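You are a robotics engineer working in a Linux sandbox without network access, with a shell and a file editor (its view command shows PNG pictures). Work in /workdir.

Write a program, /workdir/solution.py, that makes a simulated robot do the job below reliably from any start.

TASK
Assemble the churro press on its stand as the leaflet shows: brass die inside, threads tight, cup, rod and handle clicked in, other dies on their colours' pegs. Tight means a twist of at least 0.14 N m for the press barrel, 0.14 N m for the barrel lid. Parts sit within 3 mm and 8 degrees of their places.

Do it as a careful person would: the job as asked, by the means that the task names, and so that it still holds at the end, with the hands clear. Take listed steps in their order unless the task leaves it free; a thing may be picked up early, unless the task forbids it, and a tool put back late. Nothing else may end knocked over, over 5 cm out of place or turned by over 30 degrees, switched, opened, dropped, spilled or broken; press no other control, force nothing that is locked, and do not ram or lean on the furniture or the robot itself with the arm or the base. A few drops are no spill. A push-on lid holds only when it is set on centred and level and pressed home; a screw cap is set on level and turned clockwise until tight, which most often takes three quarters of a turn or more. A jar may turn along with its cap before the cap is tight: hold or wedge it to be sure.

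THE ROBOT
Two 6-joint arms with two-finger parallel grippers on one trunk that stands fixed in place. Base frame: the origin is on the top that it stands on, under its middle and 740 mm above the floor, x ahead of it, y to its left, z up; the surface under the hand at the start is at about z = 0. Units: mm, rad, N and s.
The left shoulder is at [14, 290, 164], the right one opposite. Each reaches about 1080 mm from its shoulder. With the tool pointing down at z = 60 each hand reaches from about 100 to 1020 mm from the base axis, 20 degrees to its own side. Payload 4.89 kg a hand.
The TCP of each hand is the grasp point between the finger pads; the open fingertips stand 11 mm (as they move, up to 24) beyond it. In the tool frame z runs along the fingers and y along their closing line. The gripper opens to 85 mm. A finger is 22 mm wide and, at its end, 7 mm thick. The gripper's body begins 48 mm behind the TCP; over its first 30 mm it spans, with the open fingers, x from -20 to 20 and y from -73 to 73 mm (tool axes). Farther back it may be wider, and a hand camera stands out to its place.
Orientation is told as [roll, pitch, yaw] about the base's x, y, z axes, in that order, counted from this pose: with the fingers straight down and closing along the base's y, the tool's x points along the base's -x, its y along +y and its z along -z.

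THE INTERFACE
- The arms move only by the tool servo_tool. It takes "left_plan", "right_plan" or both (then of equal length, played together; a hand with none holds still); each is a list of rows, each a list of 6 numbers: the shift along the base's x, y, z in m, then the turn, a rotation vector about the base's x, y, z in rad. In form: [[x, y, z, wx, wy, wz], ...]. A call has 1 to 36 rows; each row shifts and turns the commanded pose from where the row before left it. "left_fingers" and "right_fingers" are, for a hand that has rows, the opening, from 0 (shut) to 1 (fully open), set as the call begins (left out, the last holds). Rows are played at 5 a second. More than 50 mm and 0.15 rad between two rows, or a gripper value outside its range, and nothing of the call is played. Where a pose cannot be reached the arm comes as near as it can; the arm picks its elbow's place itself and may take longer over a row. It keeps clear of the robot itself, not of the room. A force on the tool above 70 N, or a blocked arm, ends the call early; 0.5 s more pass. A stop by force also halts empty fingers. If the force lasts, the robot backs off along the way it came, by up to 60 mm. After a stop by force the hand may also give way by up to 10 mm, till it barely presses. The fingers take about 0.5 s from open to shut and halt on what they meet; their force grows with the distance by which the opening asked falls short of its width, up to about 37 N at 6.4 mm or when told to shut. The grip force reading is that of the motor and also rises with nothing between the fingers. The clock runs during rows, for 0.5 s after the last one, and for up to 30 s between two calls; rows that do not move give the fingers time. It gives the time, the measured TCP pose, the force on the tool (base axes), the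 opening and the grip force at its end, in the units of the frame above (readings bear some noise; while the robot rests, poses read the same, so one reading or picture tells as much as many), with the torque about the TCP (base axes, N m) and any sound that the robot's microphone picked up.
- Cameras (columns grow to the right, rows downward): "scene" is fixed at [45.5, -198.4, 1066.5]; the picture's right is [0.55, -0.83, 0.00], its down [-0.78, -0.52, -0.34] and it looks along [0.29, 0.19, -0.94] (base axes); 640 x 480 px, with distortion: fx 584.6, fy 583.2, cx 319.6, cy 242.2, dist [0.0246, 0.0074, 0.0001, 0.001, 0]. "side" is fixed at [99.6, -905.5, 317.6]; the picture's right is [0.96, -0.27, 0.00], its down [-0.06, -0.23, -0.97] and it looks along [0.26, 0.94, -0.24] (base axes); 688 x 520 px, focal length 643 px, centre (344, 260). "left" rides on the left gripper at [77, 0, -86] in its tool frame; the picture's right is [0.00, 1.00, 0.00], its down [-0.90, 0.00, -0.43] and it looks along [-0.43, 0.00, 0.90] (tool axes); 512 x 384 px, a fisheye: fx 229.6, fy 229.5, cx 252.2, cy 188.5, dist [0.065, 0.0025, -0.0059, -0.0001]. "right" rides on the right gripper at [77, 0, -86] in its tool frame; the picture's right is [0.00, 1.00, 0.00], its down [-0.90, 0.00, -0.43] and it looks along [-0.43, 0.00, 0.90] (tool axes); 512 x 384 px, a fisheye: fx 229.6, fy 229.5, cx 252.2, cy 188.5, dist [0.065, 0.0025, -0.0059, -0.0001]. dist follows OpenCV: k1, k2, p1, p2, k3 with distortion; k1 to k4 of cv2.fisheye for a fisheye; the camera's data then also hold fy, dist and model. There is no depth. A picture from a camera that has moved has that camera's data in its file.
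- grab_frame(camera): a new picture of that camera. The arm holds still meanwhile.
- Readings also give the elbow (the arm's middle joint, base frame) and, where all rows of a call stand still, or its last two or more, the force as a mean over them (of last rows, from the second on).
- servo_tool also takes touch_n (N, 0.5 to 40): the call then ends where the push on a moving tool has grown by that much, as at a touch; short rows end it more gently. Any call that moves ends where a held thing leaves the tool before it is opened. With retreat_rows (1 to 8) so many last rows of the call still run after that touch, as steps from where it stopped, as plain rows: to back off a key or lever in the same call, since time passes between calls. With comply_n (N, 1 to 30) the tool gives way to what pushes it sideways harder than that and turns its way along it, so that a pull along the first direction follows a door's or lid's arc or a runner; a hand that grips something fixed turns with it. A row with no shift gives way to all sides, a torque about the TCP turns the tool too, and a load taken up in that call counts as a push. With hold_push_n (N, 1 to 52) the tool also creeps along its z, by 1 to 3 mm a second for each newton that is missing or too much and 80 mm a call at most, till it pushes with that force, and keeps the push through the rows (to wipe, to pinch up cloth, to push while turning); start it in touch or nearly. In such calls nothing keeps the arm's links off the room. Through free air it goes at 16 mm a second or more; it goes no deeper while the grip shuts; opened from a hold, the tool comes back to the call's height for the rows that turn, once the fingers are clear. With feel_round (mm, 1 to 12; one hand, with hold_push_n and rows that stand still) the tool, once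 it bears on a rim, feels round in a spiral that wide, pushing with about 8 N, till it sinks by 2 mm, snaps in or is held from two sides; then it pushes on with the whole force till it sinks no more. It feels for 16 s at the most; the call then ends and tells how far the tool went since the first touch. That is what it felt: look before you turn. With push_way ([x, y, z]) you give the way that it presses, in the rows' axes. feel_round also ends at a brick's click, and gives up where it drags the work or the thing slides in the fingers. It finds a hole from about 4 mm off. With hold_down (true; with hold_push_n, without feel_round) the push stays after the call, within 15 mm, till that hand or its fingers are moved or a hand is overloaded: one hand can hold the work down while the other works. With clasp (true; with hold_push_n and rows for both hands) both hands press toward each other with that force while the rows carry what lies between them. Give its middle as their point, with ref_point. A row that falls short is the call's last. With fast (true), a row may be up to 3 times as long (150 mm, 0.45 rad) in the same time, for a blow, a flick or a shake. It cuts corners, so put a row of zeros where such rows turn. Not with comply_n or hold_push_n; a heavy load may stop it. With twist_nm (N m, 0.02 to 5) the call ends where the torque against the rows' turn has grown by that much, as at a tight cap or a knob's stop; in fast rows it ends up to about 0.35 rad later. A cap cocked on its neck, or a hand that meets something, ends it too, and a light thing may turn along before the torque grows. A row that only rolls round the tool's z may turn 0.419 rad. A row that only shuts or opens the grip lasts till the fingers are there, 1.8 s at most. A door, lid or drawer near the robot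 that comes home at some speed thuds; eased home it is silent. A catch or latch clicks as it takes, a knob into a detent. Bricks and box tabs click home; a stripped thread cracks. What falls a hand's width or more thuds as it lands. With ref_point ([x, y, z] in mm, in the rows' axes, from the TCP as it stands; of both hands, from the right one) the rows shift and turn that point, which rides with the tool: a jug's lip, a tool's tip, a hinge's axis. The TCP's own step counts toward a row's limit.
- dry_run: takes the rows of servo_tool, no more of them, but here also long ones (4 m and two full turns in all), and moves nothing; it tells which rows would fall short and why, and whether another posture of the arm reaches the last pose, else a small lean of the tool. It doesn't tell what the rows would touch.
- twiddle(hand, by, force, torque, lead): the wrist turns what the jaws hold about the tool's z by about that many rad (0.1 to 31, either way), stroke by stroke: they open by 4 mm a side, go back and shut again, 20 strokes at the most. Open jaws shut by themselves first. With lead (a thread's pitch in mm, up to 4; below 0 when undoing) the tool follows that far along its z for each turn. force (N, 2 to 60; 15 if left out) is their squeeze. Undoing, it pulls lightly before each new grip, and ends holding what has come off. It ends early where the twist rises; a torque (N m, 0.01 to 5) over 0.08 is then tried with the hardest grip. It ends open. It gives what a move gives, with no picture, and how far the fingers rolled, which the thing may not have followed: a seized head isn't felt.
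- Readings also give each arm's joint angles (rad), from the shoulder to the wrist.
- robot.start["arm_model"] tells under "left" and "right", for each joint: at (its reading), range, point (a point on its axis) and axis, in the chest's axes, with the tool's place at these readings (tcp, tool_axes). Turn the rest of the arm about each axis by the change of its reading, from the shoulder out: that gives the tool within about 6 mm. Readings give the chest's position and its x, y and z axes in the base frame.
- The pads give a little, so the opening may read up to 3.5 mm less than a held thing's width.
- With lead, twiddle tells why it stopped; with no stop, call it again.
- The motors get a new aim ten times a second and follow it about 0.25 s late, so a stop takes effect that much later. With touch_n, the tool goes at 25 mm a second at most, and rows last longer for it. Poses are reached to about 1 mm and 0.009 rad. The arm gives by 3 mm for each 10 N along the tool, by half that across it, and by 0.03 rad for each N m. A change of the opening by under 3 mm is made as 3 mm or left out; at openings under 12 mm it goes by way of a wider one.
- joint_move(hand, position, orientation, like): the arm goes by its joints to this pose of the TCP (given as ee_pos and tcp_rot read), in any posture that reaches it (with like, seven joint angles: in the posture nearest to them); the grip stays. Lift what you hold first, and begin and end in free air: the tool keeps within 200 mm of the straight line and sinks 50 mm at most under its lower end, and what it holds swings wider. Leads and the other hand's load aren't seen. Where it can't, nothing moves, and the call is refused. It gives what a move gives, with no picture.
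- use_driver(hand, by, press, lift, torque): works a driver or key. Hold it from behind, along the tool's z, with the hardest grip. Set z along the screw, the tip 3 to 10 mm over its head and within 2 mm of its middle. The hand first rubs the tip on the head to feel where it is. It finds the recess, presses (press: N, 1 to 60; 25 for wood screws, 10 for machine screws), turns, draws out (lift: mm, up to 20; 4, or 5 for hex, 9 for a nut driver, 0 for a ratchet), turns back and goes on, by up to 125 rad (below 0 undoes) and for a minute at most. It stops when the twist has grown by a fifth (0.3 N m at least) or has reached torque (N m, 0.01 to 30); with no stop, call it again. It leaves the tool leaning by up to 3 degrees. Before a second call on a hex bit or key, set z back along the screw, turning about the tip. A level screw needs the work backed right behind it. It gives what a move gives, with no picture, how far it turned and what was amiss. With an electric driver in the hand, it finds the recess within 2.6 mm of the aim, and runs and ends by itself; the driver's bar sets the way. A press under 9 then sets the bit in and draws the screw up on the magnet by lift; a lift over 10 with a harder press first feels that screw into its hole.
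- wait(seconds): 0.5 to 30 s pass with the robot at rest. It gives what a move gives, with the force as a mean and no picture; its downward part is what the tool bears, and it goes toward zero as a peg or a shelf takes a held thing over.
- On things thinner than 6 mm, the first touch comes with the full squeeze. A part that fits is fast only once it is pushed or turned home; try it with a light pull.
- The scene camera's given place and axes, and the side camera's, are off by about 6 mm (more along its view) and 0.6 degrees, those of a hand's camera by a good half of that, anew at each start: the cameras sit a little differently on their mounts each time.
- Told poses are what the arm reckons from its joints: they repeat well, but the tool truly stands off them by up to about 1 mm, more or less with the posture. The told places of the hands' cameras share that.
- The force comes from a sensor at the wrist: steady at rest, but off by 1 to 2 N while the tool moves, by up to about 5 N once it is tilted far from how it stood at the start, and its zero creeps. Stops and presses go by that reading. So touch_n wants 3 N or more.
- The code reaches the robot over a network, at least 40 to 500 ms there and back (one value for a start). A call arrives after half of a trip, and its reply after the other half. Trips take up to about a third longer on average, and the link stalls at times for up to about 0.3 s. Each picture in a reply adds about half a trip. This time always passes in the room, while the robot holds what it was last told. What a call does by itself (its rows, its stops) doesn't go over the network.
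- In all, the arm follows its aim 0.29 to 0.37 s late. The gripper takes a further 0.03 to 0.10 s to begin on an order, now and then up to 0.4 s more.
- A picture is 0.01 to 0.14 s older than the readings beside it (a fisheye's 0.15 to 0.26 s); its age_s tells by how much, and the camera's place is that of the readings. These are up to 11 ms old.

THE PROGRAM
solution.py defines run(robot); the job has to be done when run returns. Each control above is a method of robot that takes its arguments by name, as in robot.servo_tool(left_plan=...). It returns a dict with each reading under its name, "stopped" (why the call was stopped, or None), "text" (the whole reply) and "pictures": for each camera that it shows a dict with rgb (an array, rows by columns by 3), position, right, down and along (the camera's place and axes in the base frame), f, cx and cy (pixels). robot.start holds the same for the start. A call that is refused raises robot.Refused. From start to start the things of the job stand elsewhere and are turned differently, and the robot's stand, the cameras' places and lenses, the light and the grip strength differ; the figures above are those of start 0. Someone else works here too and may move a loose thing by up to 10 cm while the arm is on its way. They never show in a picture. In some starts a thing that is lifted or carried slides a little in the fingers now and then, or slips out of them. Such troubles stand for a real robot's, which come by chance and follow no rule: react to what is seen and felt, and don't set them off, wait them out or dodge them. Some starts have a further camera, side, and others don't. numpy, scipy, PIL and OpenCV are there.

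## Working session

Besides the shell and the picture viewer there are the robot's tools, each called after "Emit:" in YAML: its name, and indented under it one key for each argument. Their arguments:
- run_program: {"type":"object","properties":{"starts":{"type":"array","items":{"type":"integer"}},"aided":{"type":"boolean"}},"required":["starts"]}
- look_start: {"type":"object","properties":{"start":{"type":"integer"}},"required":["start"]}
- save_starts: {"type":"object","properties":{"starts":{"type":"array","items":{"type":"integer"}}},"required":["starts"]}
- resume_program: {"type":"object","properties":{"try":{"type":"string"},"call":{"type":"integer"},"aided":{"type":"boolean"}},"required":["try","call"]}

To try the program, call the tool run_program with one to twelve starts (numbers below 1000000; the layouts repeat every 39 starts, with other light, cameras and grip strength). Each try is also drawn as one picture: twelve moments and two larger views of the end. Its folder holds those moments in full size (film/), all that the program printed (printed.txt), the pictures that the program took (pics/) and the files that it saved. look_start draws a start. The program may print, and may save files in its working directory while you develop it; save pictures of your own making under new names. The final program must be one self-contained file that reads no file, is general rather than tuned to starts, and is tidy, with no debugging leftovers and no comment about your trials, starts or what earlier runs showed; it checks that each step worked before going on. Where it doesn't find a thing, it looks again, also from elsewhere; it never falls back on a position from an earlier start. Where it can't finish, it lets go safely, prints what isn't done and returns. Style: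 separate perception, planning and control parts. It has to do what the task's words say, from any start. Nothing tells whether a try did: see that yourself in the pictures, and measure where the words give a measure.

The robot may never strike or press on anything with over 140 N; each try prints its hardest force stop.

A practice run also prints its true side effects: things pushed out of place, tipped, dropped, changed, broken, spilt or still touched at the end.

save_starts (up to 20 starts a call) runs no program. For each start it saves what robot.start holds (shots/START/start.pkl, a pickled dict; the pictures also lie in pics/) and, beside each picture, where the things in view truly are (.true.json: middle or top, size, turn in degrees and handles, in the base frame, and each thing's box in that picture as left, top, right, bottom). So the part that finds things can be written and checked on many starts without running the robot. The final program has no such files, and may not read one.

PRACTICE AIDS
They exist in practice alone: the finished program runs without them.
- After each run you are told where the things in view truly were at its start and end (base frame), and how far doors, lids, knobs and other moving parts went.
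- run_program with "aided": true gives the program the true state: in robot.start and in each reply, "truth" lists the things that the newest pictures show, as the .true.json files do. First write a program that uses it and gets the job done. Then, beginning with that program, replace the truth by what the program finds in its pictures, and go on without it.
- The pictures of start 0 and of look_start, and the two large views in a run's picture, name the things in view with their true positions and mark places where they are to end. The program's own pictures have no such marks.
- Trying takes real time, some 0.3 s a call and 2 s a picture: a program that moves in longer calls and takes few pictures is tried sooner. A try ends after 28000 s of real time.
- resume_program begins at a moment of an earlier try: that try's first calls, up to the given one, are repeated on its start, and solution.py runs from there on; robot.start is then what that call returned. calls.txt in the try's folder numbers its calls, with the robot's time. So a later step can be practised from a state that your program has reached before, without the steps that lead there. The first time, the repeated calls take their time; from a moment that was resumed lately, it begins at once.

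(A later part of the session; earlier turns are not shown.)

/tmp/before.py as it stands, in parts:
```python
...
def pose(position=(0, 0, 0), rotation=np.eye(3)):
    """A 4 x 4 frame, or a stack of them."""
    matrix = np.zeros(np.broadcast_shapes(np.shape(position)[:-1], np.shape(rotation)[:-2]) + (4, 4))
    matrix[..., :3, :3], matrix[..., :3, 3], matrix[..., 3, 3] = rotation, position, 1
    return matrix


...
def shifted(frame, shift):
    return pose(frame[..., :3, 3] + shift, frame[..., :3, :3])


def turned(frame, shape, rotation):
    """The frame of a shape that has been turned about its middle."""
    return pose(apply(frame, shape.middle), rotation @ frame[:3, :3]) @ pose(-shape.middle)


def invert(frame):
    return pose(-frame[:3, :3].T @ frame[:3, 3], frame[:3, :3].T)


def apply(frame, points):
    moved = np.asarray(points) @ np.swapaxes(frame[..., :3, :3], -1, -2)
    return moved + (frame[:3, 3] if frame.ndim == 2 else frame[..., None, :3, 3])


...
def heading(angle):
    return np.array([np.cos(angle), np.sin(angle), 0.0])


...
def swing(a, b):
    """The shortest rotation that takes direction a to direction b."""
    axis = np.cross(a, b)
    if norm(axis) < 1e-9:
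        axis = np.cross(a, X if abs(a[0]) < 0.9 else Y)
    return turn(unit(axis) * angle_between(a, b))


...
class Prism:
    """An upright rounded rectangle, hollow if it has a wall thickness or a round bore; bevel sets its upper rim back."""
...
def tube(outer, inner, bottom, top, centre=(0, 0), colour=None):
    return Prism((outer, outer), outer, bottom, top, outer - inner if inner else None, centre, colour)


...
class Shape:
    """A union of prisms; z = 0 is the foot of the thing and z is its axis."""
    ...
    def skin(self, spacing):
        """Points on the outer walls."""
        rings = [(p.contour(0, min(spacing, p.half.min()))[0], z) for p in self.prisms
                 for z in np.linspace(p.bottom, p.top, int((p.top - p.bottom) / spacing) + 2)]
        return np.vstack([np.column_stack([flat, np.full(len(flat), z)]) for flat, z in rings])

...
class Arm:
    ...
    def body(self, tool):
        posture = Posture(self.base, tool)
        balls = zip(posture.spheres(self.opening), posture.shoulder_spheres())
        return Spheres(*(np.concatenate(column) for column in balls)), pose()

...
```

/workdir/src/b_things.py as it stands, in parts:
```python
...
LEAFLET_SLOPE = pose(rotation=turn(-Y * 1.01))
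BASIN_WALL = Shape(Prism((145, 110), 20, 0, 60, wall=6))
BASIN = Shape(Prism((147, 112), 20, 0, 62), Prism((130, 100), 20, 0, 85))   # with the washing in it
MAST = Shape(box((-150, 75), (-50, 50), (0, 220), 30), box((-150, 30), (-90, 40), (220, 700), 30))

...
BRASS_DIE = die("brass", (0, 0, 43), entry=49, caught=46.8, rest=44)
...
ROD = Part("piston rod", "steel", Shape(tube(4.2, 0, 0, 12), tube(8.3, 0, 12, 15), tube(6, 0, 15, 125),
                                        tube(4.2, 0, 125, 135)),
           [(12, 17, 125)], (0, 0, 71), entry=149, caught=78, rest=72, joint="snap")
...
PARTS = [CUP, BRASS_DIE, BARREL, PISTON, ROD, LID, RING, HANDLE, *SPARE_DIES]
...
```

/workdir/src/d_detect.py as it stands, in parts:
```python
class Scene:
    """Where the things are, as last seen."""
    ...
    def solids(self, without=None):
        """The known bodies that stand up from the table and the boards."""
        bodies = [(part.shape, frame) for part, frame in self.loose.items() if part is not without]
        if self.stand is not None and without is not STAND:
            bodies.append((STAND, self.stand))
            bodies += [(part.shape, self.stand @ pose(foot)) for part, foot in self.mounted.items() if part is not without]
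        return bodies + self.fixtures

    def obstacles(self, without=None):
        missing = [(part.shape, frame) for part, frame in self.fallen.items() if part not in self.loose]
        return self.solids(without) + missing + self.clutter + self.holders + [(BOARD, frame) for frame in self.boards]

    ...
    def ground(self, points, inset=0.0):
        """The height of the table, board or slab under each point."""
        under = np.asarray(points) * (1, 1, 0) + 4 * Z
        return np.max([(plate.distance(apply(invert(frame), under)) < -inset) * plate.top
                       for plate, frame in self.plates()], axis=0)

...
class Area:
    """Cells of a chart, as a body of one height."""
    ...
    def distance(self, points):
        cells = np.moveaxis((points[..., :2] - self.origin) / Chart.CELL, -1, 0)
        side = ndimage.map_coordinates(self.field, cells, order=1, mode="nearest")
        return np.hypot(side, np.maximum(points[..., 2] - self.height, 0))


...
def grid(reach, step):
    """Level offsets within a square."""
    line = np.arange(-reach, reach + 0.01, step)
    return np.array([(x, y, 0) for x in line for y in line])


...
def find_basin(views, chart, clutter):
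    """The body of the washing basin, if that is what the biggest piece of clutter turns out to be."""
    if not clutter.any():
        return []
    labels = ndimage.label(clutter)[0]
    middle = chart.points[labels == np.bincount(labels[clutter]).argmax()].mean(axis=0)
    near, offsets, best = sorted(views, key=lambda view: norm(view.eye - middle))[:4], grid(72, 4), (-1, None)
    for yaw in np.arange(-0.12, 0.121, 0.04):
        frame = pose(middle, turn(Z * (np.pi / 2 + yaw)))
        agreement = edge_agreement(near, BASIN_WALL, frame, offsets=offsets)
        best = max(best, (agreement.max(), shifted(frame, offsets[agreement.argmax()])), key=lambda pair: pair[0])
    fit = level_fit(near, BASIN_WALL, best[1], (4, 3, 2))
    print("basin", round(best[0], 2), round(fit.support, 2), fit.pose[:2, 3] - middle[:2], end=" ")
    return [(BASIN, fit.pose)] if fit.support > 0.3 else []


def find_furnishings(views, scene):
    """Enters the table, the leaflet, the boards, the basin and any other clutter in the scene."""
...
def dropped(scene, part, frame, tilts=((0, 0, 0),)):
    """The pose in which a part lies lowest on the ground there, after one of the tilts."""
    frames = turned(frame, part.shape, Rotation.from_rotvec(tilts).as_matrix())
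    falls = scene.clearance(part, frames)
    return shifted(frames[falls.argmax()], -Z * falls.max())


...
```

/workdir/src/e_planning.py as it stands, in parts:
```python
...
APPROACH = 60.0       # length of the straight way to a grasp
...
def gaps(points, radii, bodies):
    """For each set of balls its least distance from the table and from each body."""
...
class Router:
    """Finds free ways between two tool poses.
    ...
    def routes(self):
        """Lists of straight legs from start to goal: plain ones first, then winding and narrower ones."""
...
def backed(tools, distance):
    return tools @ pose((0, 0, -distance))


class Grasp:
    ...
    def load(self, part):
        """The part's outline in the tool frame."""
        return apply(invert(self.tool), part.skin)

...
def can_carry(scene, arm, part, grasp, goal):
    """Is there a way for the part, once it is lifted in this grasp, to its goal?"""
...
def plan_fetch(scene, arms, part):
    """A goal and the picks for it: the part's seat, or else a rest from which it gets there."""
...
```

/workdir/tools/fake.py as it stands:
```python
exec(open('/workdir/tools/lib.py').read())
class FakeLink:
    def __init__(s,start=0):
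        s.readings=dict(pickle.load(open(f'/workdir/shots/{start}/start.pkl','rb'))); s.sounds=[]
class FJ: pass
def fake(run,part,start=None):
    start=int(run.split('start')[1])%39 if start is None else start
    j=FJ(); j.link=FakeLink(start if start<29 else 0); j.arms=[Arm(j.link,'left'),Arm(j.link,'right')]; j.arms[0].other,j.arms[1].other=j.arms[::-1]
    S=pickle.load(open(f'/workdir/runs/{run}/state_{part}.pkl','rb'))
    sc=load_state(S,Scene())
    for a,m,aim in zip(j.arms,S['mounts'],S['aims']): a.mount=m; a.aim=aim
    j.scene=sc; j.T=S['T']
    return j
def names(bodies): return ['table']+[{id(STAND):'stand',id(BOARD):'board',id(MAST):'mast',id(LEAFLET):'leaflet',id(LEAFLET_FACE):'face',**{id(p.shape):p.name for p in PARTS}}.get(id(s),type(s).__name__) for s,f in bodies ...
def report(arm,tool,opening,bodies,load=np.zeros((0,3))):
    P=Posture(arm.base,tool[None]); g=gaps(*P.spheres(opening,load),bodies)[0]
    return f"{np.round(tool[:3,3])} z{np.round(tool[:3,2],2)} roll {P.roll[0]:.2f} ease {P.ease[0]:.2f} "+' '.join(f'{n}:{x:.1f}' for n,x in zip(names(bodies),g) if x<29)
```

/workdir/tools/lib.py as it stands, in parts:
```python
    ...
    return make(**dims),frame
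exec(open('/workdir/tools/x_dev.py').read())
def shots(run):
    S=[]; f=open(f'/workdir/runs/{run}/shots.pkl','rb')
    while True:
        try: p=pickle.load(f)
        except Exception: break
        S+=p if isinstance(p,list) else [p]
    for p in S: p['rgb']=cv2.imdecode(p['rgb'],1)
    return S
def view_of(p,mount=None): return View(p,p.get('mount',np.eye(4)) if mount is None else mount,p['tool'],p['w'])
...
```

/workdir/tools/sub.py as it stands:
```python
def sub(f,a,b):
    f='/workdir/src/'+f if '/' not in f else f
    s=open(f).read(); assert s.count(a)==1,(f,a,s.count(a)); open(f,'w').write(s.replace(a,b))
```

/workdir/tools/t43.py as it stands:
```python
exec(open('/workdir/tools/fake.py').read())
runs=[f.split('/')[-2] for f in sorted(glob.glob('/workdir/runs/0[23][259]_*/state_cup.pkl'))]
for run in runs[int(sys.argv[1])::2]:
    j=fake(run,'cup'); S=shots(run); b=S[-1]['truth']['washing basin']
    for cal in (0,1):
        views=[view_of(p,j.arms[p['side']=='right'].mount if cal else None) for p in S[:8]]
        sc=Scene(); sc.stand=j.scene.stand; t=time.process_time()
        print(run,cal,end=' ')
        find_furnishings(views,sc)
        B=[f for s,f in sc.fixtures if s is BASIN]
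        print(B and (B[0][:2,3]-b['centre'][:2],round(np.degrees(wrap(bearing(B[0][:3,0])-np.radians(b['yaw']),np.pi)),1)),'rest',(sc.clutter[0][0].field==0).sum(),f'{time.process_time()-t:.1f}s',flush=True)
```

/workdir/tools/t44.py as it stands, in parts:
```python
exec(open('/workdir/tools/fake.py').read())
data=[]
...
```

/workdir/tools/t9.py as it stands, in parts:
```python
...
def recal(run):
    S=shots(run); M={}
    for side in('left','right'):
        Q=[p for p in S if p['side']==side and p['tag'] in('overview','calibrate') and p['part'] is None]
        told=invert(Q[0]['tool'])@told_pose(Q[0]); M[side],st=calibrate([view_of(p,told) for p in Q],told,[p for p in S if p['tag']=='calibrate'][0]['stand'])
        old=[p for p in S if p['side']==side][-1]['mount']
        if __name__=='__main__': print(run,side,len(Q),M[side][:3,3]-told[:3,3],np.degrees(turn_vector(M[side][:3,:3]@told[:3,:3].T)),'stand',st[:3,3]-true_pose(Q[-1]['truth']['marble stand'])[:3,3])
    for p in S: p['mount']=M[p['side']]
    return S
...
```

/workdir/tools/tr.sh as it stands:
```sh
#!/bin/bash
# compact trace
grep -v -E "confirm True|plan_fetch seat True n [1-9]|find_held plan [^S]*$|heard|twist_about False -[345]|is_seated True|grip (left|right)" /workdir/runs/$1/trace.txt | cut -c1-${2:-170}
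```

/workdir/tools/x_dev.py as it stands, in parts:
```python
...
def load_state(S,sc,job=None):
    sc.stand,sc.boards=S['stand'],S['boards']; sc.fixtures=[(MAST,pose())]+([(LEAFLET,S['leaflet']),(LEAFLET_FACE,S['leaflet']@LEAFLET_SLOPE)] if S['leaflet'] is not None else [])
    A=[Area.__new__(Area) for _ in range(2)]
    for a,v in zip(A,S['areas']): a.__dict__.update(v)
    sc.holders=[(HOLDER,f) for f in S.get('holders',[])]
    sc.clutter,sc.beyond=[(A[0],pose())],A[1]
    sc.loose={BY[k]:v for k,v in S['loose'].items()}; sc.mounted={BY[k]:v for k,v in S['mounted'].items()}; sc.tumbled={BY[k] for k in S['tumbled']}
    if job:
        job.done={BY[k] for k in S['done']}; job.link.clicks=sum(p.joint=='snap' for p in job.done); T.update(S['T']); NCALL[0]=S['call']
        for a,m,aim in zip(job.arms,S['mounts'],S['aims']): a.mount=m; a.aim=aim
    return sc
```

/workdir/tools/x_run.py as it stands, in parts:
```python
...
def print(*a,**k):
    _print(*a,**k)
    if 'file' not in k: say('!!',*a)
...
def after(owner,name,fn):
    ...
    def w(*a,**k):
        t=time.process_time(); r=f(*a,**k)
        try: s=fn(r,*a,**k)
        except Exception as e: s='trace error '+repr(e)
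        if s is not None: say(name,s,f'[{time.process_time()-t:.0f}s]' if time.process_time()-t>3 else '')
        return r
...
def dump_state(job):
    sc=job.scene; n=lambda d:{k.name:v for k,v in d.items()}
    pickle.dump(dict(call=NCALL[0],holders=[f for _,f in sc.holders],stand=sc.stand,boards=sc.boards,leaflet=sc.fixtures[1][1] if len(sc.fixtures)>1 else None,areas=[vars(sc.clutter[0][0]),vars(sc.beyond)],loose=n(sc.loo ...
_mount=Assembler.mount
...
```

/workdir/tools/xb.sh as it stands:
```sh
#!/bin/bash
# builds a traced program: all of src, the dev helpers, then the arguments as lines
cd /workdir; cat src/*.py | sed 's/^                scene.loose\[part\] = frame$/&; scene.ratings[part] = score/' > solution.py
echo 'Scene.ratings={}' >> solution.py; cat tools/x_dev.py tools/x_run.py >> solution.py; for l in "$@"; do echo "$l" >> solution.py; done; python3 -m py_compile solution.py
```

View /workdir/view/a.jpg

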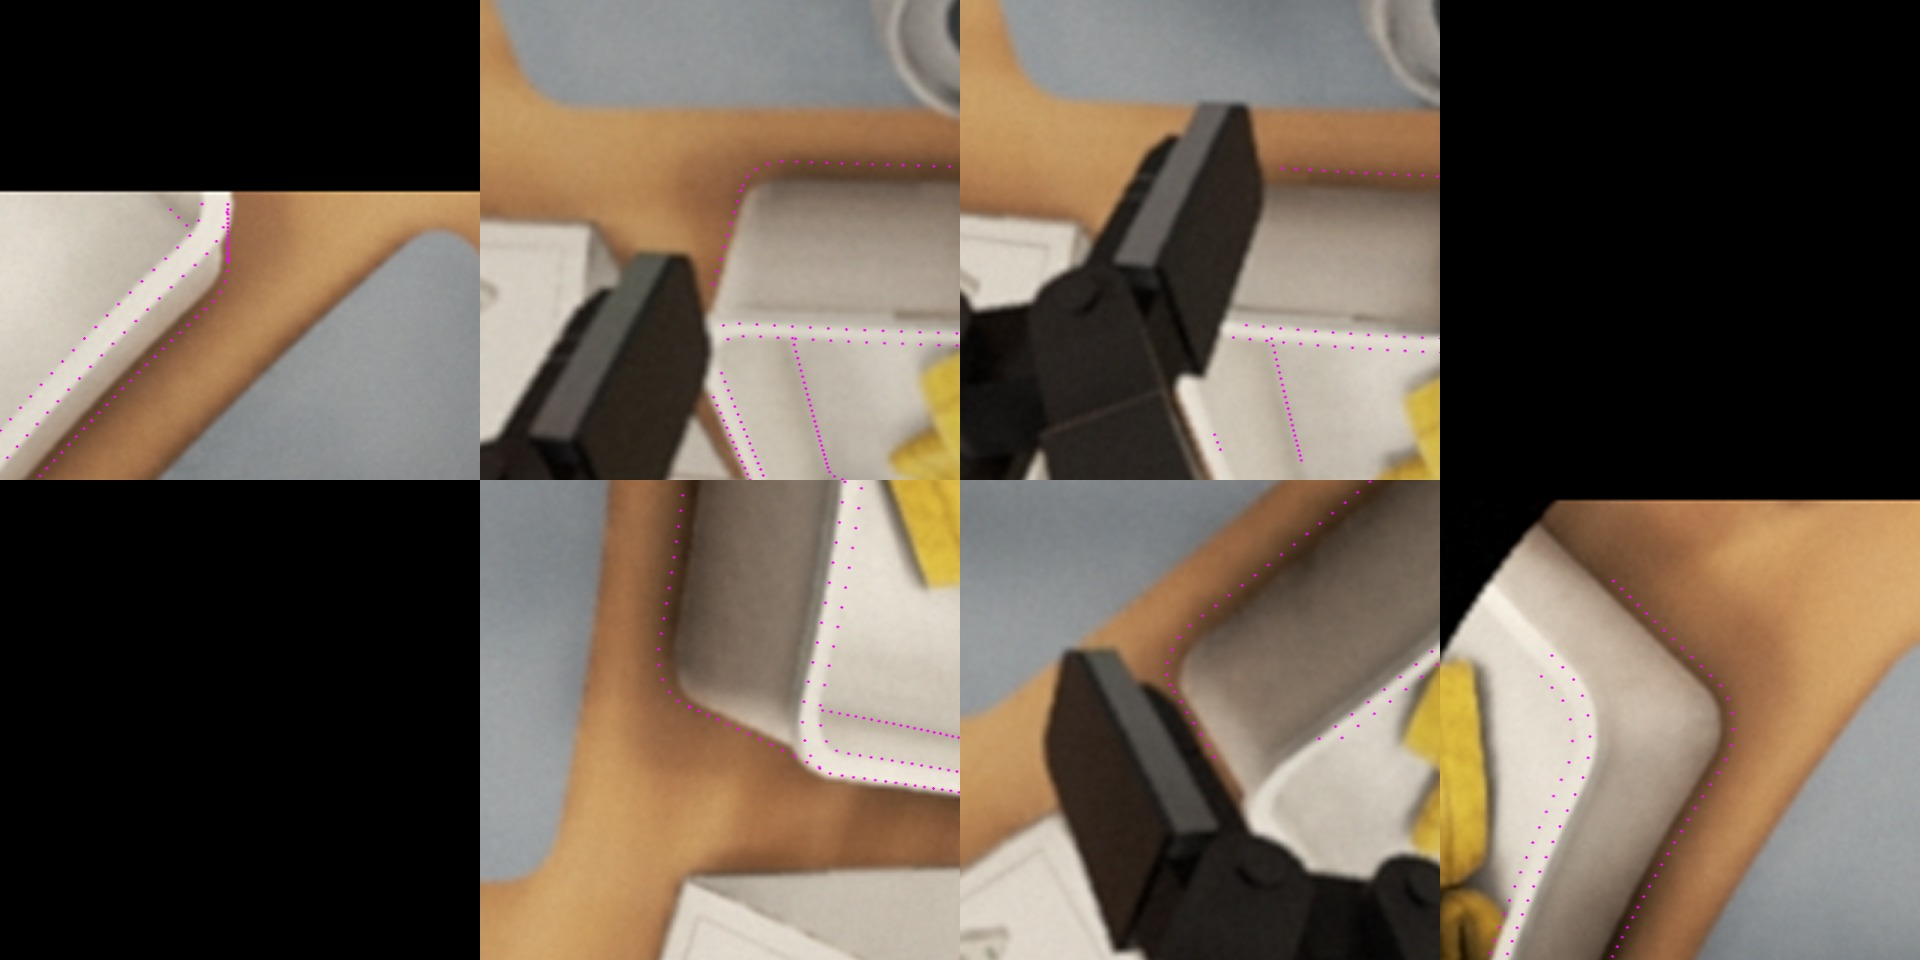

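```bash
cd /workdir; python3 - <<'E'
import sys; sys.path.insert(0,'/workdir/tools')
from sub import sub
sub('b_things.py','''BASIN_WALL = Shape(Prism((145, 110), 20, 0, 60, wall=6))
BASIN = Shape(Prism((147, 112), 20, 0, 62), Prism((130, 100), 20, 0, 85))   # with the washing in it
''','''BASIN_WALL = Shape(Prism((145, 110), 15, 0, 57), Prism((148, 113), 18, 57, 60, wall=5.5))
BASIN = Shape(Prism((149, 114), 18, 0, 61), Prism((130, 100), 20, 0, 85))   # with the washing in it
''')
sub('d_detect.py','np.arange(-0.12, 0.121, 0.04)','np.arange(-0.1, 0.101, 0.02)')
sub('d_detect.py','grid(72, 4), (-1, None)','grid(48, 3), (-1, None)')
E
sed -i 's/for cal in (0,1)/for cal in (1,)/' tools/t43.py
export OMP_NUM_THREADS=1 OPENBLAS_NUM_THREADS=1; python3 tools/t43.py 0 > /tmp/a0.txt 2>&1 & python3 tools/t43.py 1 > /tmp/a1.txt 2>&1; wait; cat /tmp/a0.txt /tmp/a1.txt | sort | sed 's/np.float64//;s/array//'
```

```text
022_start10 1 basin 0.75 0.94 [ -5.57 -17.86] (([0.05, 0.53]), (0.0)) rest 0 2.6s
022_start16 1 basin 0.72 0.85 [ -5.32 -27.5 ] (([0.13, 0.43]), (0.4)) rest 0 2.4s
022_start2 1 basin 0.71 0.81 [ 2.14 -7.44] (([-0.32,  0.16]), (-0.2)) rest 0 2.4s
022_start25 1 basin 0.74 0.87 [-7.09 -8.8 ] (([ 0.46, -0.19]), (0.0)) rest 0 2.6s
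022_start3 1 basin 0.71 0.84 [ -2.35 -12.08] (([ 0.19, -0.36]), (-0.0)) rest 0 2.3s
022_start5 1 basin 0.73 0.78 [ -5.82 -10.59] (([0.1 , 0.19]), (0.0)) rest 684 2.2s
022_start6 1 basin 0.83 0.91 [-3.11 -5.57] (([-0.38, -0.21]), (-0.1)) rest 0 2.5s
022_start7 1 basin 0.7 0.78 [  0.24 -11.39] (([ 0.13, -0.01]), (0.4)) rest 0 2.1s
022_start8 1 basin 0.68 0.8 [  3.97 -11.72] (([-0.15,  0.03]), (0.2)) rest 0 2.3s
022_start9 1 basin 0.75 0.86 [ 4.66 -9.97] (([0.14, 0.61]), (0.2)) rest 0 2.2s
025_start11 1 basin 0.7 0.84 [ 0.11 -4.39] (([0.36, 0.37]), (-0.3)) rest 0 2.5s
025_start12 1 basin 0.75 0.9 [ -7.98 -17.3 ] (([-0.23,  0.36]), (-0.0)) rest 0 2.4s
025_start13 1 basin 0.71 0.83 [-2.13 -8.76] (([ 0.71, -0.56]), (-0.3)) rest 0 2.6s
025_start14 1 basin 0.73 0.84 [-2.71 -7.34] (([-0.75, -0.72]), (0.3)) rest 0 2.6s
025_start15 1 basin 0.7 0.86 [ -9.04 -15.9 ] (([-0.46, -0.4 ]), (-0.0)) rest 0 2.5s
025_start17 1 basin 0.73 0.84 [ -3.32 -12.03] (([-0.24, -1.08]), (-0.3)) rest 0 2.6s
025_start18 1 basin 0.73 0.8 [-2.19  0.14] (([0.76, 0.81]), (0.0)) rest 0 2.4s
025_start19 1 basin 0.73 0.85 [-2.15 -8.06] (([-0.44,  0.87]), (0.1)) rest 0 2.4s
025_start20 1 basin 0.74 0.79 [-3.04 -5.87] (([0.37, 0.2 ]), (-0.0)) rest 0 2.3s
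025_start21 1 basin 0.77 0.92 [-9.05 -8.97] (([-0.31,  0.14]), (0.0)) rest 0 2.5s
029_start40 1 basin 0.67 0.79 [  2.52 -14.73] (([ 1.11, -0.16]), (0.1)) rest 0 2.3s
029_start44 1 basin 0.77 0.83 [-2.41 -0.45] (([0.19, 0.29]), (0.0)) rest 0 2.2s
029_start48 1 basin 0.67 0.78 [  4.96 -10.23] (([ 0.42, -0.62]), (0.2)) rest 0 2.2s
029_start49 1 basin 0.79 0.92 [ -5.09 -18.4 ] (([-0.63,  0.36]), (0.0)) rest 0 2.2s
029_start57 1 basin 0.72 0.76 [-1.59 -0.16] (([0.89, 0.71]), (-0.1)) rest 0 2.2s
029_start61 1 basin 0.71 0.83 [  2.12 -13.24] (([0.41, 0.68]), (0.5)) rest 0 2.2s
029_start62 1 basin 0.71 0.85 [ 1.07 -3.47] (([0.34, 0.4 ]), (0.0)) rest 0 2.2s
029_start63 1 basin 0.71 0.85 [ 1.17 -6.12] (([ 0.72, -0.17]), (-0.4)) rest 0 2.4s
029_start64 1 basin 0.73 0.82 [-6.67 -8.77] (([-0.45, -0.4 ]), (-0.1)) rest 0 2.4s
029_start65 1 basin 0.74 0.85 [4.23 1.83] (([-0.51,  0.28]), (-0.3)) rest 0 2.2s
029_start66 1 basin 0.71 0.93 [-2.73 -8.14] (([ 0.43, -0.06]), (0.3)) rest 0 2.3s
029_start67 1 basin 0.7 0.84 [ -1.62 -13.  ] (([0.38, 0.06]), (0.0)) rest 0 2.4s
039_start41 1 basin 0.72 0.66 [ 2.44 -4.98] (([ 0.35, -0.26]), (-0.4)) rest 0 2.3s
039_start42 1 basin 0.76 0.87 [ -2.81 -13.18] (([-0.21,  0.35]), (0.0)) rest 0 2.3s
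039_start43 1 basin 0.76 0.87 [-4.45 -7.13] (([0.5 , 0.09]), (0.2)) rest 0 2.4s
039_start45 1 basin 0.81 0.88 [-2.32 -5.83] (([ 0.6, -0.5]), (-0.1)) rest 0 2.2s
039_start46 1 basin 0.71 0.88 [  0.67 -11.63] (([0.65, 0.61]), (0.6)) rest 0 2.0s
039_start47 1 basin 0.69 0.75 [  4.57 -11.84] (([-0.15, -0.42]), (0.1)) rest 0 1.9s
039_start50 1 basin 0.73 0.8 [-0.09 -3.19] (([ 0.49, -0.5 ]), (-0.3)) rest 0 2.0s
039_start51 1 basin 0.73 0.85 [ -8.3  -22.84] (([-0.11,  0.64]), (0.1)) rest 0 2.1s
039_start52 1 basin 0.71 0.87 [-4.75 -7.52] (([0.19, 0.05]), (-0.2)) rest 0 2.2s
039_start53 1 basin 0.73 0.86 [-2.97 -6.22] (([-0.47, -0.88]), (0.2)) rest 0 2.2s
039_start54 1 basin 0.72 0.85 [ -8.53 -14.61] (([ 0.15, -0.27]), (-0.1)) rest 0 2.1s
039_start55 1 basin 0.64 0.8 [ -4.98 -27.3 ] (([ 0.58, -0.  ]), (0.4)) rest 0 1.9s
```

```bash
cd /workdir; python3 - <<'E'
import sys; sys.path.insert(0,'/workdir/tools')
from sub import sub
sub('d_detect.py','''    print("basin", round(best[0], 2), round(fit.support, 2), fit.pose[:2, 3] - middle[:2], end=" ")
    return [(BASIN, fit.pose)] if fit.support > 0.3 else []''','''    return [(BASIN, fit.pose)] if fit.support > 0.55 else []''')
E
cat > tools/t45.py <<'E'
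exec(open('/workdir/tools/fake.py').read())
import random
RUNS={}
for f in sorted(glob.glob('/workdir/runs/0[23][259]_*/state_cup.pkl')):
    run=f.split('/')[-2]; RUNS[int(run.split('start')[1])%39]=run
RUNS=sorted(RUNS.values())
def setup(run):
    j=fake(run,'cup'); c=f'/tmp/basin_{run}.pkl'
    if not os.path.exists(c):
        S=shots(run); views=[view_of(p,j.arms[p['side']=='right'].mount) for p in S[:8]]
        sc=Scene(); sc.stand=j.scene.stand; find_furnishings(views,sc)
        pickle.dump(([f for s,f in sc.fixtures if s is BASIN][0],vars(sc.clutter[0][0])),open(c,'wb'))
    B,A=pickle.load(open(c,'rb')); a=Area.__new__(Area); a.__dict__.update(A)
    j.old=j.scene; j.scene=copy.copy(j.old); j.scene.fixtures=j.old.fixtures+[(BASIN,B)]; j.scene.clutter=[(a,pose())]
    for arm in j.arms: arm.aim=arm.home
    return j
def staged(sc,part,frame=None):
    s=copy.copy(sc); k=PARTS.index(part); s.mounted={p:p.seat for p in PARTS[:k]}; s.loose={p:f for p,f in sc.loose.items() if p not in s.mounted}
    if frame is not None: s.loose[part]=frame
    return s
def feasible(sc,arms,part):
    goal,picks=plan_fetch(sc,arms,part)
    if not picks: return 'NOPICK'
    for arm,g in picks[:4]:
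        if can_carry(sc,arm,part,g,goal):
            t=sc.loose[part]@g.tool
            if next(Router(arm.base,arm.home,backed(t,APPROACH),g.approach_opening,np.zeros((0,3)),[*sc.obstacles(),arm.other.body(arm.other.home)]).routes(),None) is not None: return 'ok' if goal.is_seat else 'rest'
    return 'NOROUTE'
if __name__=='__main__':
  out=open(f'/tmp/moved_{sys.argv[1]}.pkl','wb')
  for run in RUNS[int(sys.argv[1])::2]:
    j=setup(run); rng=np.random.default_rng(1); n=0; tested=0
    for part in PARTS:
        if part is ROD or part not in j.scene.loose: continue
        for k in range(12):
            sc=staged(j.scene,part); f=sc.loose[part]
            f=shifted(f,rng.uniform(50,100)*heading(rng.uniform(0,6.28)))
            if abs(f[2,2])>0.8: f=turned(f,part.shape,swing(f[:3,2],Z))
            f=dropped(sc,part,f); skin=apply(f,part.skin); skin=skin+Z*4*(skin[:,2:]<4)
            if np.ptp(sc.ground(skin))>0: continue
            bodies=sc.solids(without=part)+[(Shape(tube(75,0,0,200)),pose(a.base*(1,1,0))) for a in j.arms]
            g=gaps(skin,0.0,bodies)[1:]
            if g.min()<8 or sc.beyond.distance(skin*(1,1,0)).min()<5: continue
            n+=1
            mid=apply(f,part.shape.middle)
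            near=min(s.distance(apply(invert(F),skin)).min() for s,F in sc.fixtures)
            if g.min()>25 and near>60 and mid[0]>190: continue
            tested+=1; t=time.process_time()
            r=feasible(staged(j.scene,part,f),j.arms,part)
            ro=feasible(staged(j.old,part,f),j.arms,part) if BASIN.distance(apply(invert(j.scene.fixtures[-1][1]),mid))<130 else r
            if r not in('ok','rest') or ro not in('ok','rest'):
                nm=names(bodies)[1:]; print(run,part.name,np.round(mid),'new',r,'old',ro,[(nm[i],round(g[i])) for i in np.argsort(g)[:2]],f'{time.process_time()-t:.0f}s',flush=True)
                pickle.dump((run,part.name,f,r,ro),out); out.flush()
    print('##',run,n,tested,flush=True)
E
export OMP_NUM_THREADS=1 OPENBLAS_NUM_THREADS=1; (timeout 2400 python3 tools/t45.py 0 > /tmp/a0.txt 2>&1 &) ; (timeout 2400 python3 tools/t45.py 1 > /tmp/a1.txt 2>&1 &); sleep 570; cat /tmp/a0.txt /tmp/a1.txt
```

```text
025_start17 blue die [141. 345.   7.] new NOPICK old NOPICK [('Shape', 16), ('red die', 27)] 3s
## 025_start17 74 29
## 025_start20 72 20
## 029_start40 84 17
## 029_start48 70 24
029_start57 red die [149. 357.   7.] new NOPICK old NOPICK [('Shape', 14), ('stand', 30)] 4s
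## 029_start57 73 18
## 029_start62 68 17
## 029_start64 81 26
## 025_start19 76 28
## 025_start21 76 13
## 029_start44 70 18
029_start49 cross handle [ 122. -321.   11.] new NOPICK old NOPICK [('Shape', 11), ('red die', 30)] 11s
029_start49 blue die [151. 478.   7.] new NOPICK old NOPICK [('Shape', 13), ('red die', 30)] 4s
## 029_start49 82 25
029_start61 cross handle [ 174. -290.   11.] new NOPICK old NOPICK [('blue die', 30), ('black die', 30)] 12s
029_start61 cross handle [ 165. -280.   11.] new NOPICK old NOPICK [('blue die', 30), ('black die', 30)] 10s
029_start61 cross handle [ 152. -272.   11.] new NOPICK old NOPICK [('blue die', 30), ('black die', 30)] 12s
029_start61 cross handle [ 130. -292.   11.] new NOPICK old NOPICK [('blue die', 30), ('black die', 30)] 12s
029_start61 red die [ 78. 296.   7.] new NOPICK old NOPICK [('stand', 30), ('nozzle cup', 30)] 4s
## 029_start61 86 35
## 029_start63 73 14
## 029_start65 83 19
```

```bash
sleep 500; cat /tmp/a0.txt /tmp/a1.txt | grep -v '##' | sort; cat /tmp/a0.txt /tmp/a1.txt | grep '##' | awk '{n+=$3;t+=$4;c++} END{print c,n,t}'; pgrep -f t45
```

```text
025_start17 blue die [141. 345.   7.] new NOPICK old NOPICK [('Shape', 16), ('red die', 27)] 3s
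029_start49 blue die [151. 478.   7.] new NOPICK old NOPICK [('Shape', 13), ('red die', 30)] 4s
029_start49 cross handle [ 122. -321.   11.] new NOPICK old NOPICK [('Shape', 11), ('red die', 30)] 11s
029_start57 red die [149. 357.   7.] new NOPICK old NOPICK [('Shape', 14), ('stand', 30)] 4s
029_start61 cross handle [ 130. -292.   11.] new NOPICK old NOPICK [('blue die', 30), ('black die', 30)] 12s
029_start61 cross handle [ 152. -272.   11.] new NOPICK old NOPICK [('blue die', 30), ('black die', 30)] 12s
029_start61 cross handle [ 165. -280.   11.] new NOPICK old NOPICK [('blue die', 30), ('black die', 30)] 10s
029_start61 cross handle [ 174. -290.   11.] new NOPICK old NOPICK [('blue die', 30), ('black die', 30)] 12s
029_start61 red die [ 78. 296.   7.] new NOPICK old NOPICK [('stand', 30), ('nozzle cup', 30)] 4s
029_start66 red die [124. 336.   7.] new NOPICK old NOPICK [('Shape', 10), ('stand', 30)] 4s
029_start66 red die [132. 343.   7.] new NOPICK old NOPICK [('Shape', 11), ('stand', 30)] 4s
029_start66 red die [140. 348.   7.] new NOPICK old NOPICK [('Shape', 13), ('stand', 30)] 4s
039_start45 cross handle [ 127. -205.   11.] new NOPICK old NOPICK [('green die', 30), ('blue die', 30)] 14s
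039_start52 red die [122. 309.   7.] new NOPICK old NOPICK [('stand', 30), ('nozzle cup', 30)] 4s
039_start54 blue die [143. 327.   7.] new NOPICK old NOPICK [('red die', 12), ('Shape', 29)] 4s
039_start54 red die [135. 331.   7.] new NOPICK old NOPICK [('Shape', 21), ('stand', 30)] 4s
039_start54 red die [144. 338.   7.] new NOPICK old NOPICK [('Shape', 23), ('stand', 30)] 4s
28 2086 592
```

```bash
cd /workdir; cat src/*.py > old/solution_basin.py; tools/xb.sh "STOP='brass die'"; tail -2 solution.py
```

```text
after(G,'fingers_free',lambda r,sc,a,o: None if r else f'False {a.side} {a.opening:.0f}->{o:.0f}')
STOP='brass die'
```

Emit:
run_program:
  starts: [33]
  aided: true

```text
start 33: the program ran to its end; ended at 251 s after 146 calls; force stops 0; side effects: none; picture: runs/042_start33/film.png
truly, at the start (base frame, mm): marble stand middle [234.0, 79.0, 19.0], turned -17.0 degrees; red churro die middle [229.0, 501.0, 15.0], turned -25.0 degrees; green churro die middle [317.0, 277.0, 15.0], turned -167.0 degrees; blue churro die middle [228.0, 407.0, 15.0], turned -92.0 degrees; black churro die middle [287.0, 417.0, 15.0], turned -81.0 degrees; brass churro die middle [477.0, 284.0, 13.0], turned 50.0 degrees; piston middle [305.0, -301.0, 21.0], turned 20.0 degrees; buffer ring middle [404.0, -193.0, 16.0], turned 176.0 degrees; nozzle cup middle [428.0, 410.0, 23.0], turned -92.0 degrees; press barrel middle [507.0, -131.0, 27.0], turned 25.0 degrees; piston rod middle [410.0, -352.0, 76.0], turned -95.0 degrees; barrel lid middle [284.0, -141.0, 15.0], turned 145.0 degrees; cross handle middle [238.0, -319.0, 19.0], turned -89.0 degrees; churro press leaflet middle [629.0, 58.0, 133.0], turned -89.0 degrees; churro press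 board middle [327.0, 393.0, 4.0], turned -92.0 degrees; yellow t-shirt middle [613.0, 499.0, 36.0], its own corners (two of the hem, then the upper outer ends) [[534.0, 491.0, 5.0], [606.0, 503.0, 5.0], [666.0, 402.0, 5.0], [556.0, 573.0, 5.0]], the middle of its top edge [697.0, 480.0, 9.0], 20% lying open
truly, at the end (base frame, mm): marble stand middle [234.0, 79.0, 19.0], turned -17.0 degrees; red churro die middle [229.0, 501.0, 15.0], turned -25.0 degrees; green churro die middle [317.0, 277.0, 15.0], turned -167.0 degrees; blue churro die middle [228.0, 407.0, 15.0], turned -92.0 degrees; black churro die middle [287.0, 417.0, 15.0], turned -81.0 degrees; brass churro die middle [234.0, 79.0, 50.0], turned 15.0 degrees; piston middle [305.0, -301.0, 21.0], turned 20.0 degrees; buffer ring middle [404.0, -193.0, 16.0], turned 176.0 degrees; nozzle cup middle [234.0, 79.0, 34.0], turned 162.0 degrees; press barrel middle [507.0, -131.0, 27.0], turned 25.0 degrees; piston rod middle [410.0, -352.0, 76.0], turned -95.0 degrees; barrel lid middle [284.0, -141.0, 15.0], turned 145.0 degrees; cross handle middle [238.0, -319.0, 19.0], turned -89.0 degrees; yellow t-shirt middle [613.0, 499.0, 36.0], its own corners (two of the hem, then the upper outer ends) [[534.0, 491.0, 5.0], [606.0, 503.0, 5.0], [666.0, 402.0, 5.0], [556.0, 573.0, 5.0]], the middle of its top edge [697.0, 480.0, 9.0], 20% lying open; churro press board middle [327.0, 393.0, 4.0], turned -92.0 degrees; washing basin middle [610.0, 489.0, 30.0], turned -88.0 degrees
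stop for today
Not done: press barrel, piston, piston rod, barrel lid, buffer ring, cross handle, black die, blue die, green die, red die
```

```bash
cd /workdir; tools/tr.sh 042_start33 | tail -22
```

```text
  56     90 survey d[-0.5 -0.4] yaw -0.1 boards 2 fix 4 | cup 0.55 1.0/0.0/t0 | brass 0.46 0.4/-1.3/t-2 | barrel 0.54 0.4/-1.4/t1 | piston 0.56 0.5/0.0/t0 | rod 0.43 0.8/
  56     90 ===== nozzle cup cpu 44
  62    120 locate nozzle cup 0.60 at [428. 409.   8.] d[-0.4 -0.5  0. ] tilt 0.0/0 yaw 1.3 
  73    138 check_foot d[-0.6 -0.5  0.2] tilt 0.3/0 yaw 1.1 
  78    145 check_foot d[-0.5 -0.2  0.1] tilt 0.3/0 yaw 0.6 
  78    145 check_press d[-0.8 -0.5] yaw -0.1 
  80    149 hover True lean 0 true off [-2.  0. 17.] tilt 0 
  82    152 touch True left F[ 0.3 -0.1 -0.3] tw -0.02 w 58.1 foot 28.8 
  84    158 nestle [233.5  79.6] left F[ 0.4 -0.9  3.8] tw -0.02 w 58.1 foot 20.3 
  94    171 check_press d[-0.6 -0.4] yaw -0.1 
  98    177 touch True left F[-0.1 -0.4  0.8] tw 0.01 w 15.6 
 109    193 push_home 1 left F[-4.   4.2 33.8] tw 0.04 w 16.7 
 110    196 press True nozzle cup true off [0. 0. 0.] tilt 0 
 110    196 ===== brass die cpu 49
 118    209 locate brass die 0.46 at [475. 284.   5.] d[-0.1 -0.6 -0.8] tilt 14.7/18 
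 134    232 check_press d[-0.4 -0.4] yaw -0.1 
 136    236 hover True lean 0 true off [ 1.  0. 13.] tilt 3 
 138    239 touch True left F[-0.5  0.4 -0.4] tw 0.01 w 40.5 foot 43.9 
 143    245 !! stop for today
 146    251 !! Not done: press barrel, piston, piston rod, barrel lid, buffer ring, cross handle, black die, blue die, green die, red die
```

```bash
cd /workdir; python3 - <<'E'
import sys; sys.path.insert(0,'/workdir/tools')
from sub import sub
sub('/workdir/tools/x_dev.py',"    A=[Area.__new__(Area)","    sc.fixtures+=[(BASIN,f) for f in S.get('basin',[])]\n    A=[Area.__new__(Area)")
sub('/workdir/tools/x_run.py',"pickle.dump(dict(call=NCALL[0],","pickle.dump(dict(call=NCALL[0],basin=[f for s,f in sc.fixtures if s is BASIN],")
E
cat > /tmp/p.py <<'E'
exec(open('/workdir/tools/t45.py').read().split("if __name__")[0])
j=setup('042_start33'); S=pickle.load(open('/workdir/runs/042_start33/state_brass.pkl','rb')); S['basin']=[j.scene.fixtures[-1][1]]; print(S['basin'][0][:3,3])
f=pose((528,304,0)); 
old=copy.copy(j.old); old.clutter=[(Area.__new__(Area),pose())]
for name,sc in (('new',j.scene),):
    s=staged(sc,BRASS_DIE,f); print(name,feasible(s,j.arms,BRASS_DIE)); g,p=plan_fetch(s,j.arms,BRASS_DIE); print(len(p)); 
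    for a,gr in p[:3]: print(a.side,report(a,f@gr.tool,gr.approach_opening,s.obstacles()))
S['aims']=None
pickle.dump(S,open('/tmp/state33.pkl','wb'))
E
python3 /tmp/p.py; grep -n "aims" tools/x_dev.py; sed -n 144,150p runs/041_start33/calls.txt
```

```text
[609.84 488.96   0.  ]
new ok
8
left [528. 304.  30.] z[ 0.  0. -1.] roll 1.53 ease 2.90 table:9.8 brass die:8.3 leaflet:27.5 face:15.7 Shape:12.5 board:23.7
left [528. 304.  30.] z[ 0.  0. -1.] roll -1.61 ease 2.90 table:9.8 brass die:8.3 leaflet:27.5 face:15.7 Shape:4.6 board:23.7
left [528. 304.  30.] z[ 0.  0. -1.] roll 1.27 ease 2.90 table:9.8 brass die:8.3 leaflet:19.2 face:4.0 Shape:10.2 board:22.5
41:        for a,m,aim in zip(job.arms,S['mounts'],S['aims']): a.mount=m; a.aim=aim
144 244.7 s dry_run
145 245.9 s servo_tool
146 252.2 s servo_tool
147 252.3 s grab_frame
148 256.3 s dry_run
149 259.1 s servo_tool
150 259.2 s dry_run
```

```bash
cd /workdir; sed -i "s/for a,m,aim in zip(job.arms,S\['mounts'\],S\['aims'\]): a.mount=m; a.aim=aim/for a,m,aim in zip(job.arms,S['mounts'],S['aims'] or [a.tool for a in job.arms]): a.mount=m; a.aim=aim/" tools/x_dev.py; cp /tmp/state33.pkl old/state33.pkl; tools/xb.sh "STOP='brass die'" "RESUME='/workdir/old/state33.pkl'"
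```

```text
(no output)
```

Emit:
resume_program:
  try: "041_start33"
  call: 146
  aided: true

```text
start 33: the program ran to its end; ended at 316 s after 42 calls; force stops 0; side effects: none; picture: runs/043_start33/film.png
truly, at the start (base frame, mm): marble stand middle [234.0, 79.0, 19.0], turned -17.0 degrees; red churro die middle [229.0, 501.0, 15.0], turned -25.0 degrees; green churro die middle [317.0, 277.0, 15.0], turned -167.0 degrees; blue churro die middle [228.0, 407.0, 15.0], turned -92.0 degrees; black churro die middle [287.0, 417.0, 15.0], turned -81.0 degrees; brass churro die middle [477.0, 284.0, 13.0], turned 50.0 degrees; piston middle [305.0, -301.0, 21.0], turned 20.0 degrees; buffer ring middle [404.0, -193.0, 16.0], turned 176.0 degrees; nozzle cup middle [428.0, 410.0, 23.0], turned -92.0 degrees; press barrel middle [507.0, -131.0, 27.0], turned 25.0 degrees; piston rod middle [410.0, -352.0, 76.0], turned -95.0 degrees; barrel lid middle [284.0, -141.0, 15.0], turned 145.0 degrees; cross handle middle [238.0, -319.0, 19.0], turned -89.0 degrees; churro press leaflet middle [629.0, 58.0, 133.0], turned -89.0 degrees; churro press board middle [327.0, 393.0, 4.0], turned -92.0 degrees; yellow t-shirt middle [613.0, 499.0, 36.0], its own corners (two of the hem, then the upper outer ends) [[534.0, 491.0, 5.0], [606.0, 503.0, 5.0], [666.0, 402.0, 5.0], [556.0, 573.0, 5.0]], the middle of its top edge [697.0, 480.0, 9.0], 20% lying open
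truly, at the end (base frame, mm): marble stand middle [234.0, 79.0, 19.0], turned -17.0 degrees; red churro die middle [229.0, 501.0, 15.0], turned -25.0 degrees; green churro die middle [317.0, 277.0, 15.0], turned -167.0 degrees; blue churro die middle [228.0, 407.0, 15.0], turned -92.0 degrees; black churro die middle [287.0, 417.0, 15.0], turned -81.0 degrees; brass churro die middle [234.0, 79.0, 50.0], turned 1.0 degrees; piston middle [305.0, -301.0, 21.0], turned 20.0 degrees; buffer ring middle [404.0, -193.0, 16.0], turned 176.0 degrees; nozzle cup middle [234.0, 79.0, 34.0], turned 163.0 degrees; press barrel middle [507.0, -131.0, 27.0], turned 25.0 degrees; piston rod middle [410.0, -352.0, 76.0], turned -95.0 degrees; barrel lid middle [284.0, -141.0, 15.0], turned 145.0 degrees; cross handle middle [238.0, -319.0, 19.0], turned -89.0 degrees; yellow t-shirt middle [613.0, 499.0, 36.0], its own corners (two of the hem, then the upper outer ends) [[534.0, 491.0, 5.0], [606.0, 503.0, 5.0], [666.0, 402.0, 5.0], [556.0, 573.0, 5.0]], the middle of its top edge [697.0, 480.0, 9.0], 20% lying open; churro press board middle [327.0, 393.0, 4.0], turned -92.0 degrees; washing basin middle [610.0, 489.0, 30.0], turned -88.0 degrees
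stop for today
Not done: press barrel, piston, piston rod, barrel lid, buffer ring, cross handle, black die, blue die, green die, red die
```

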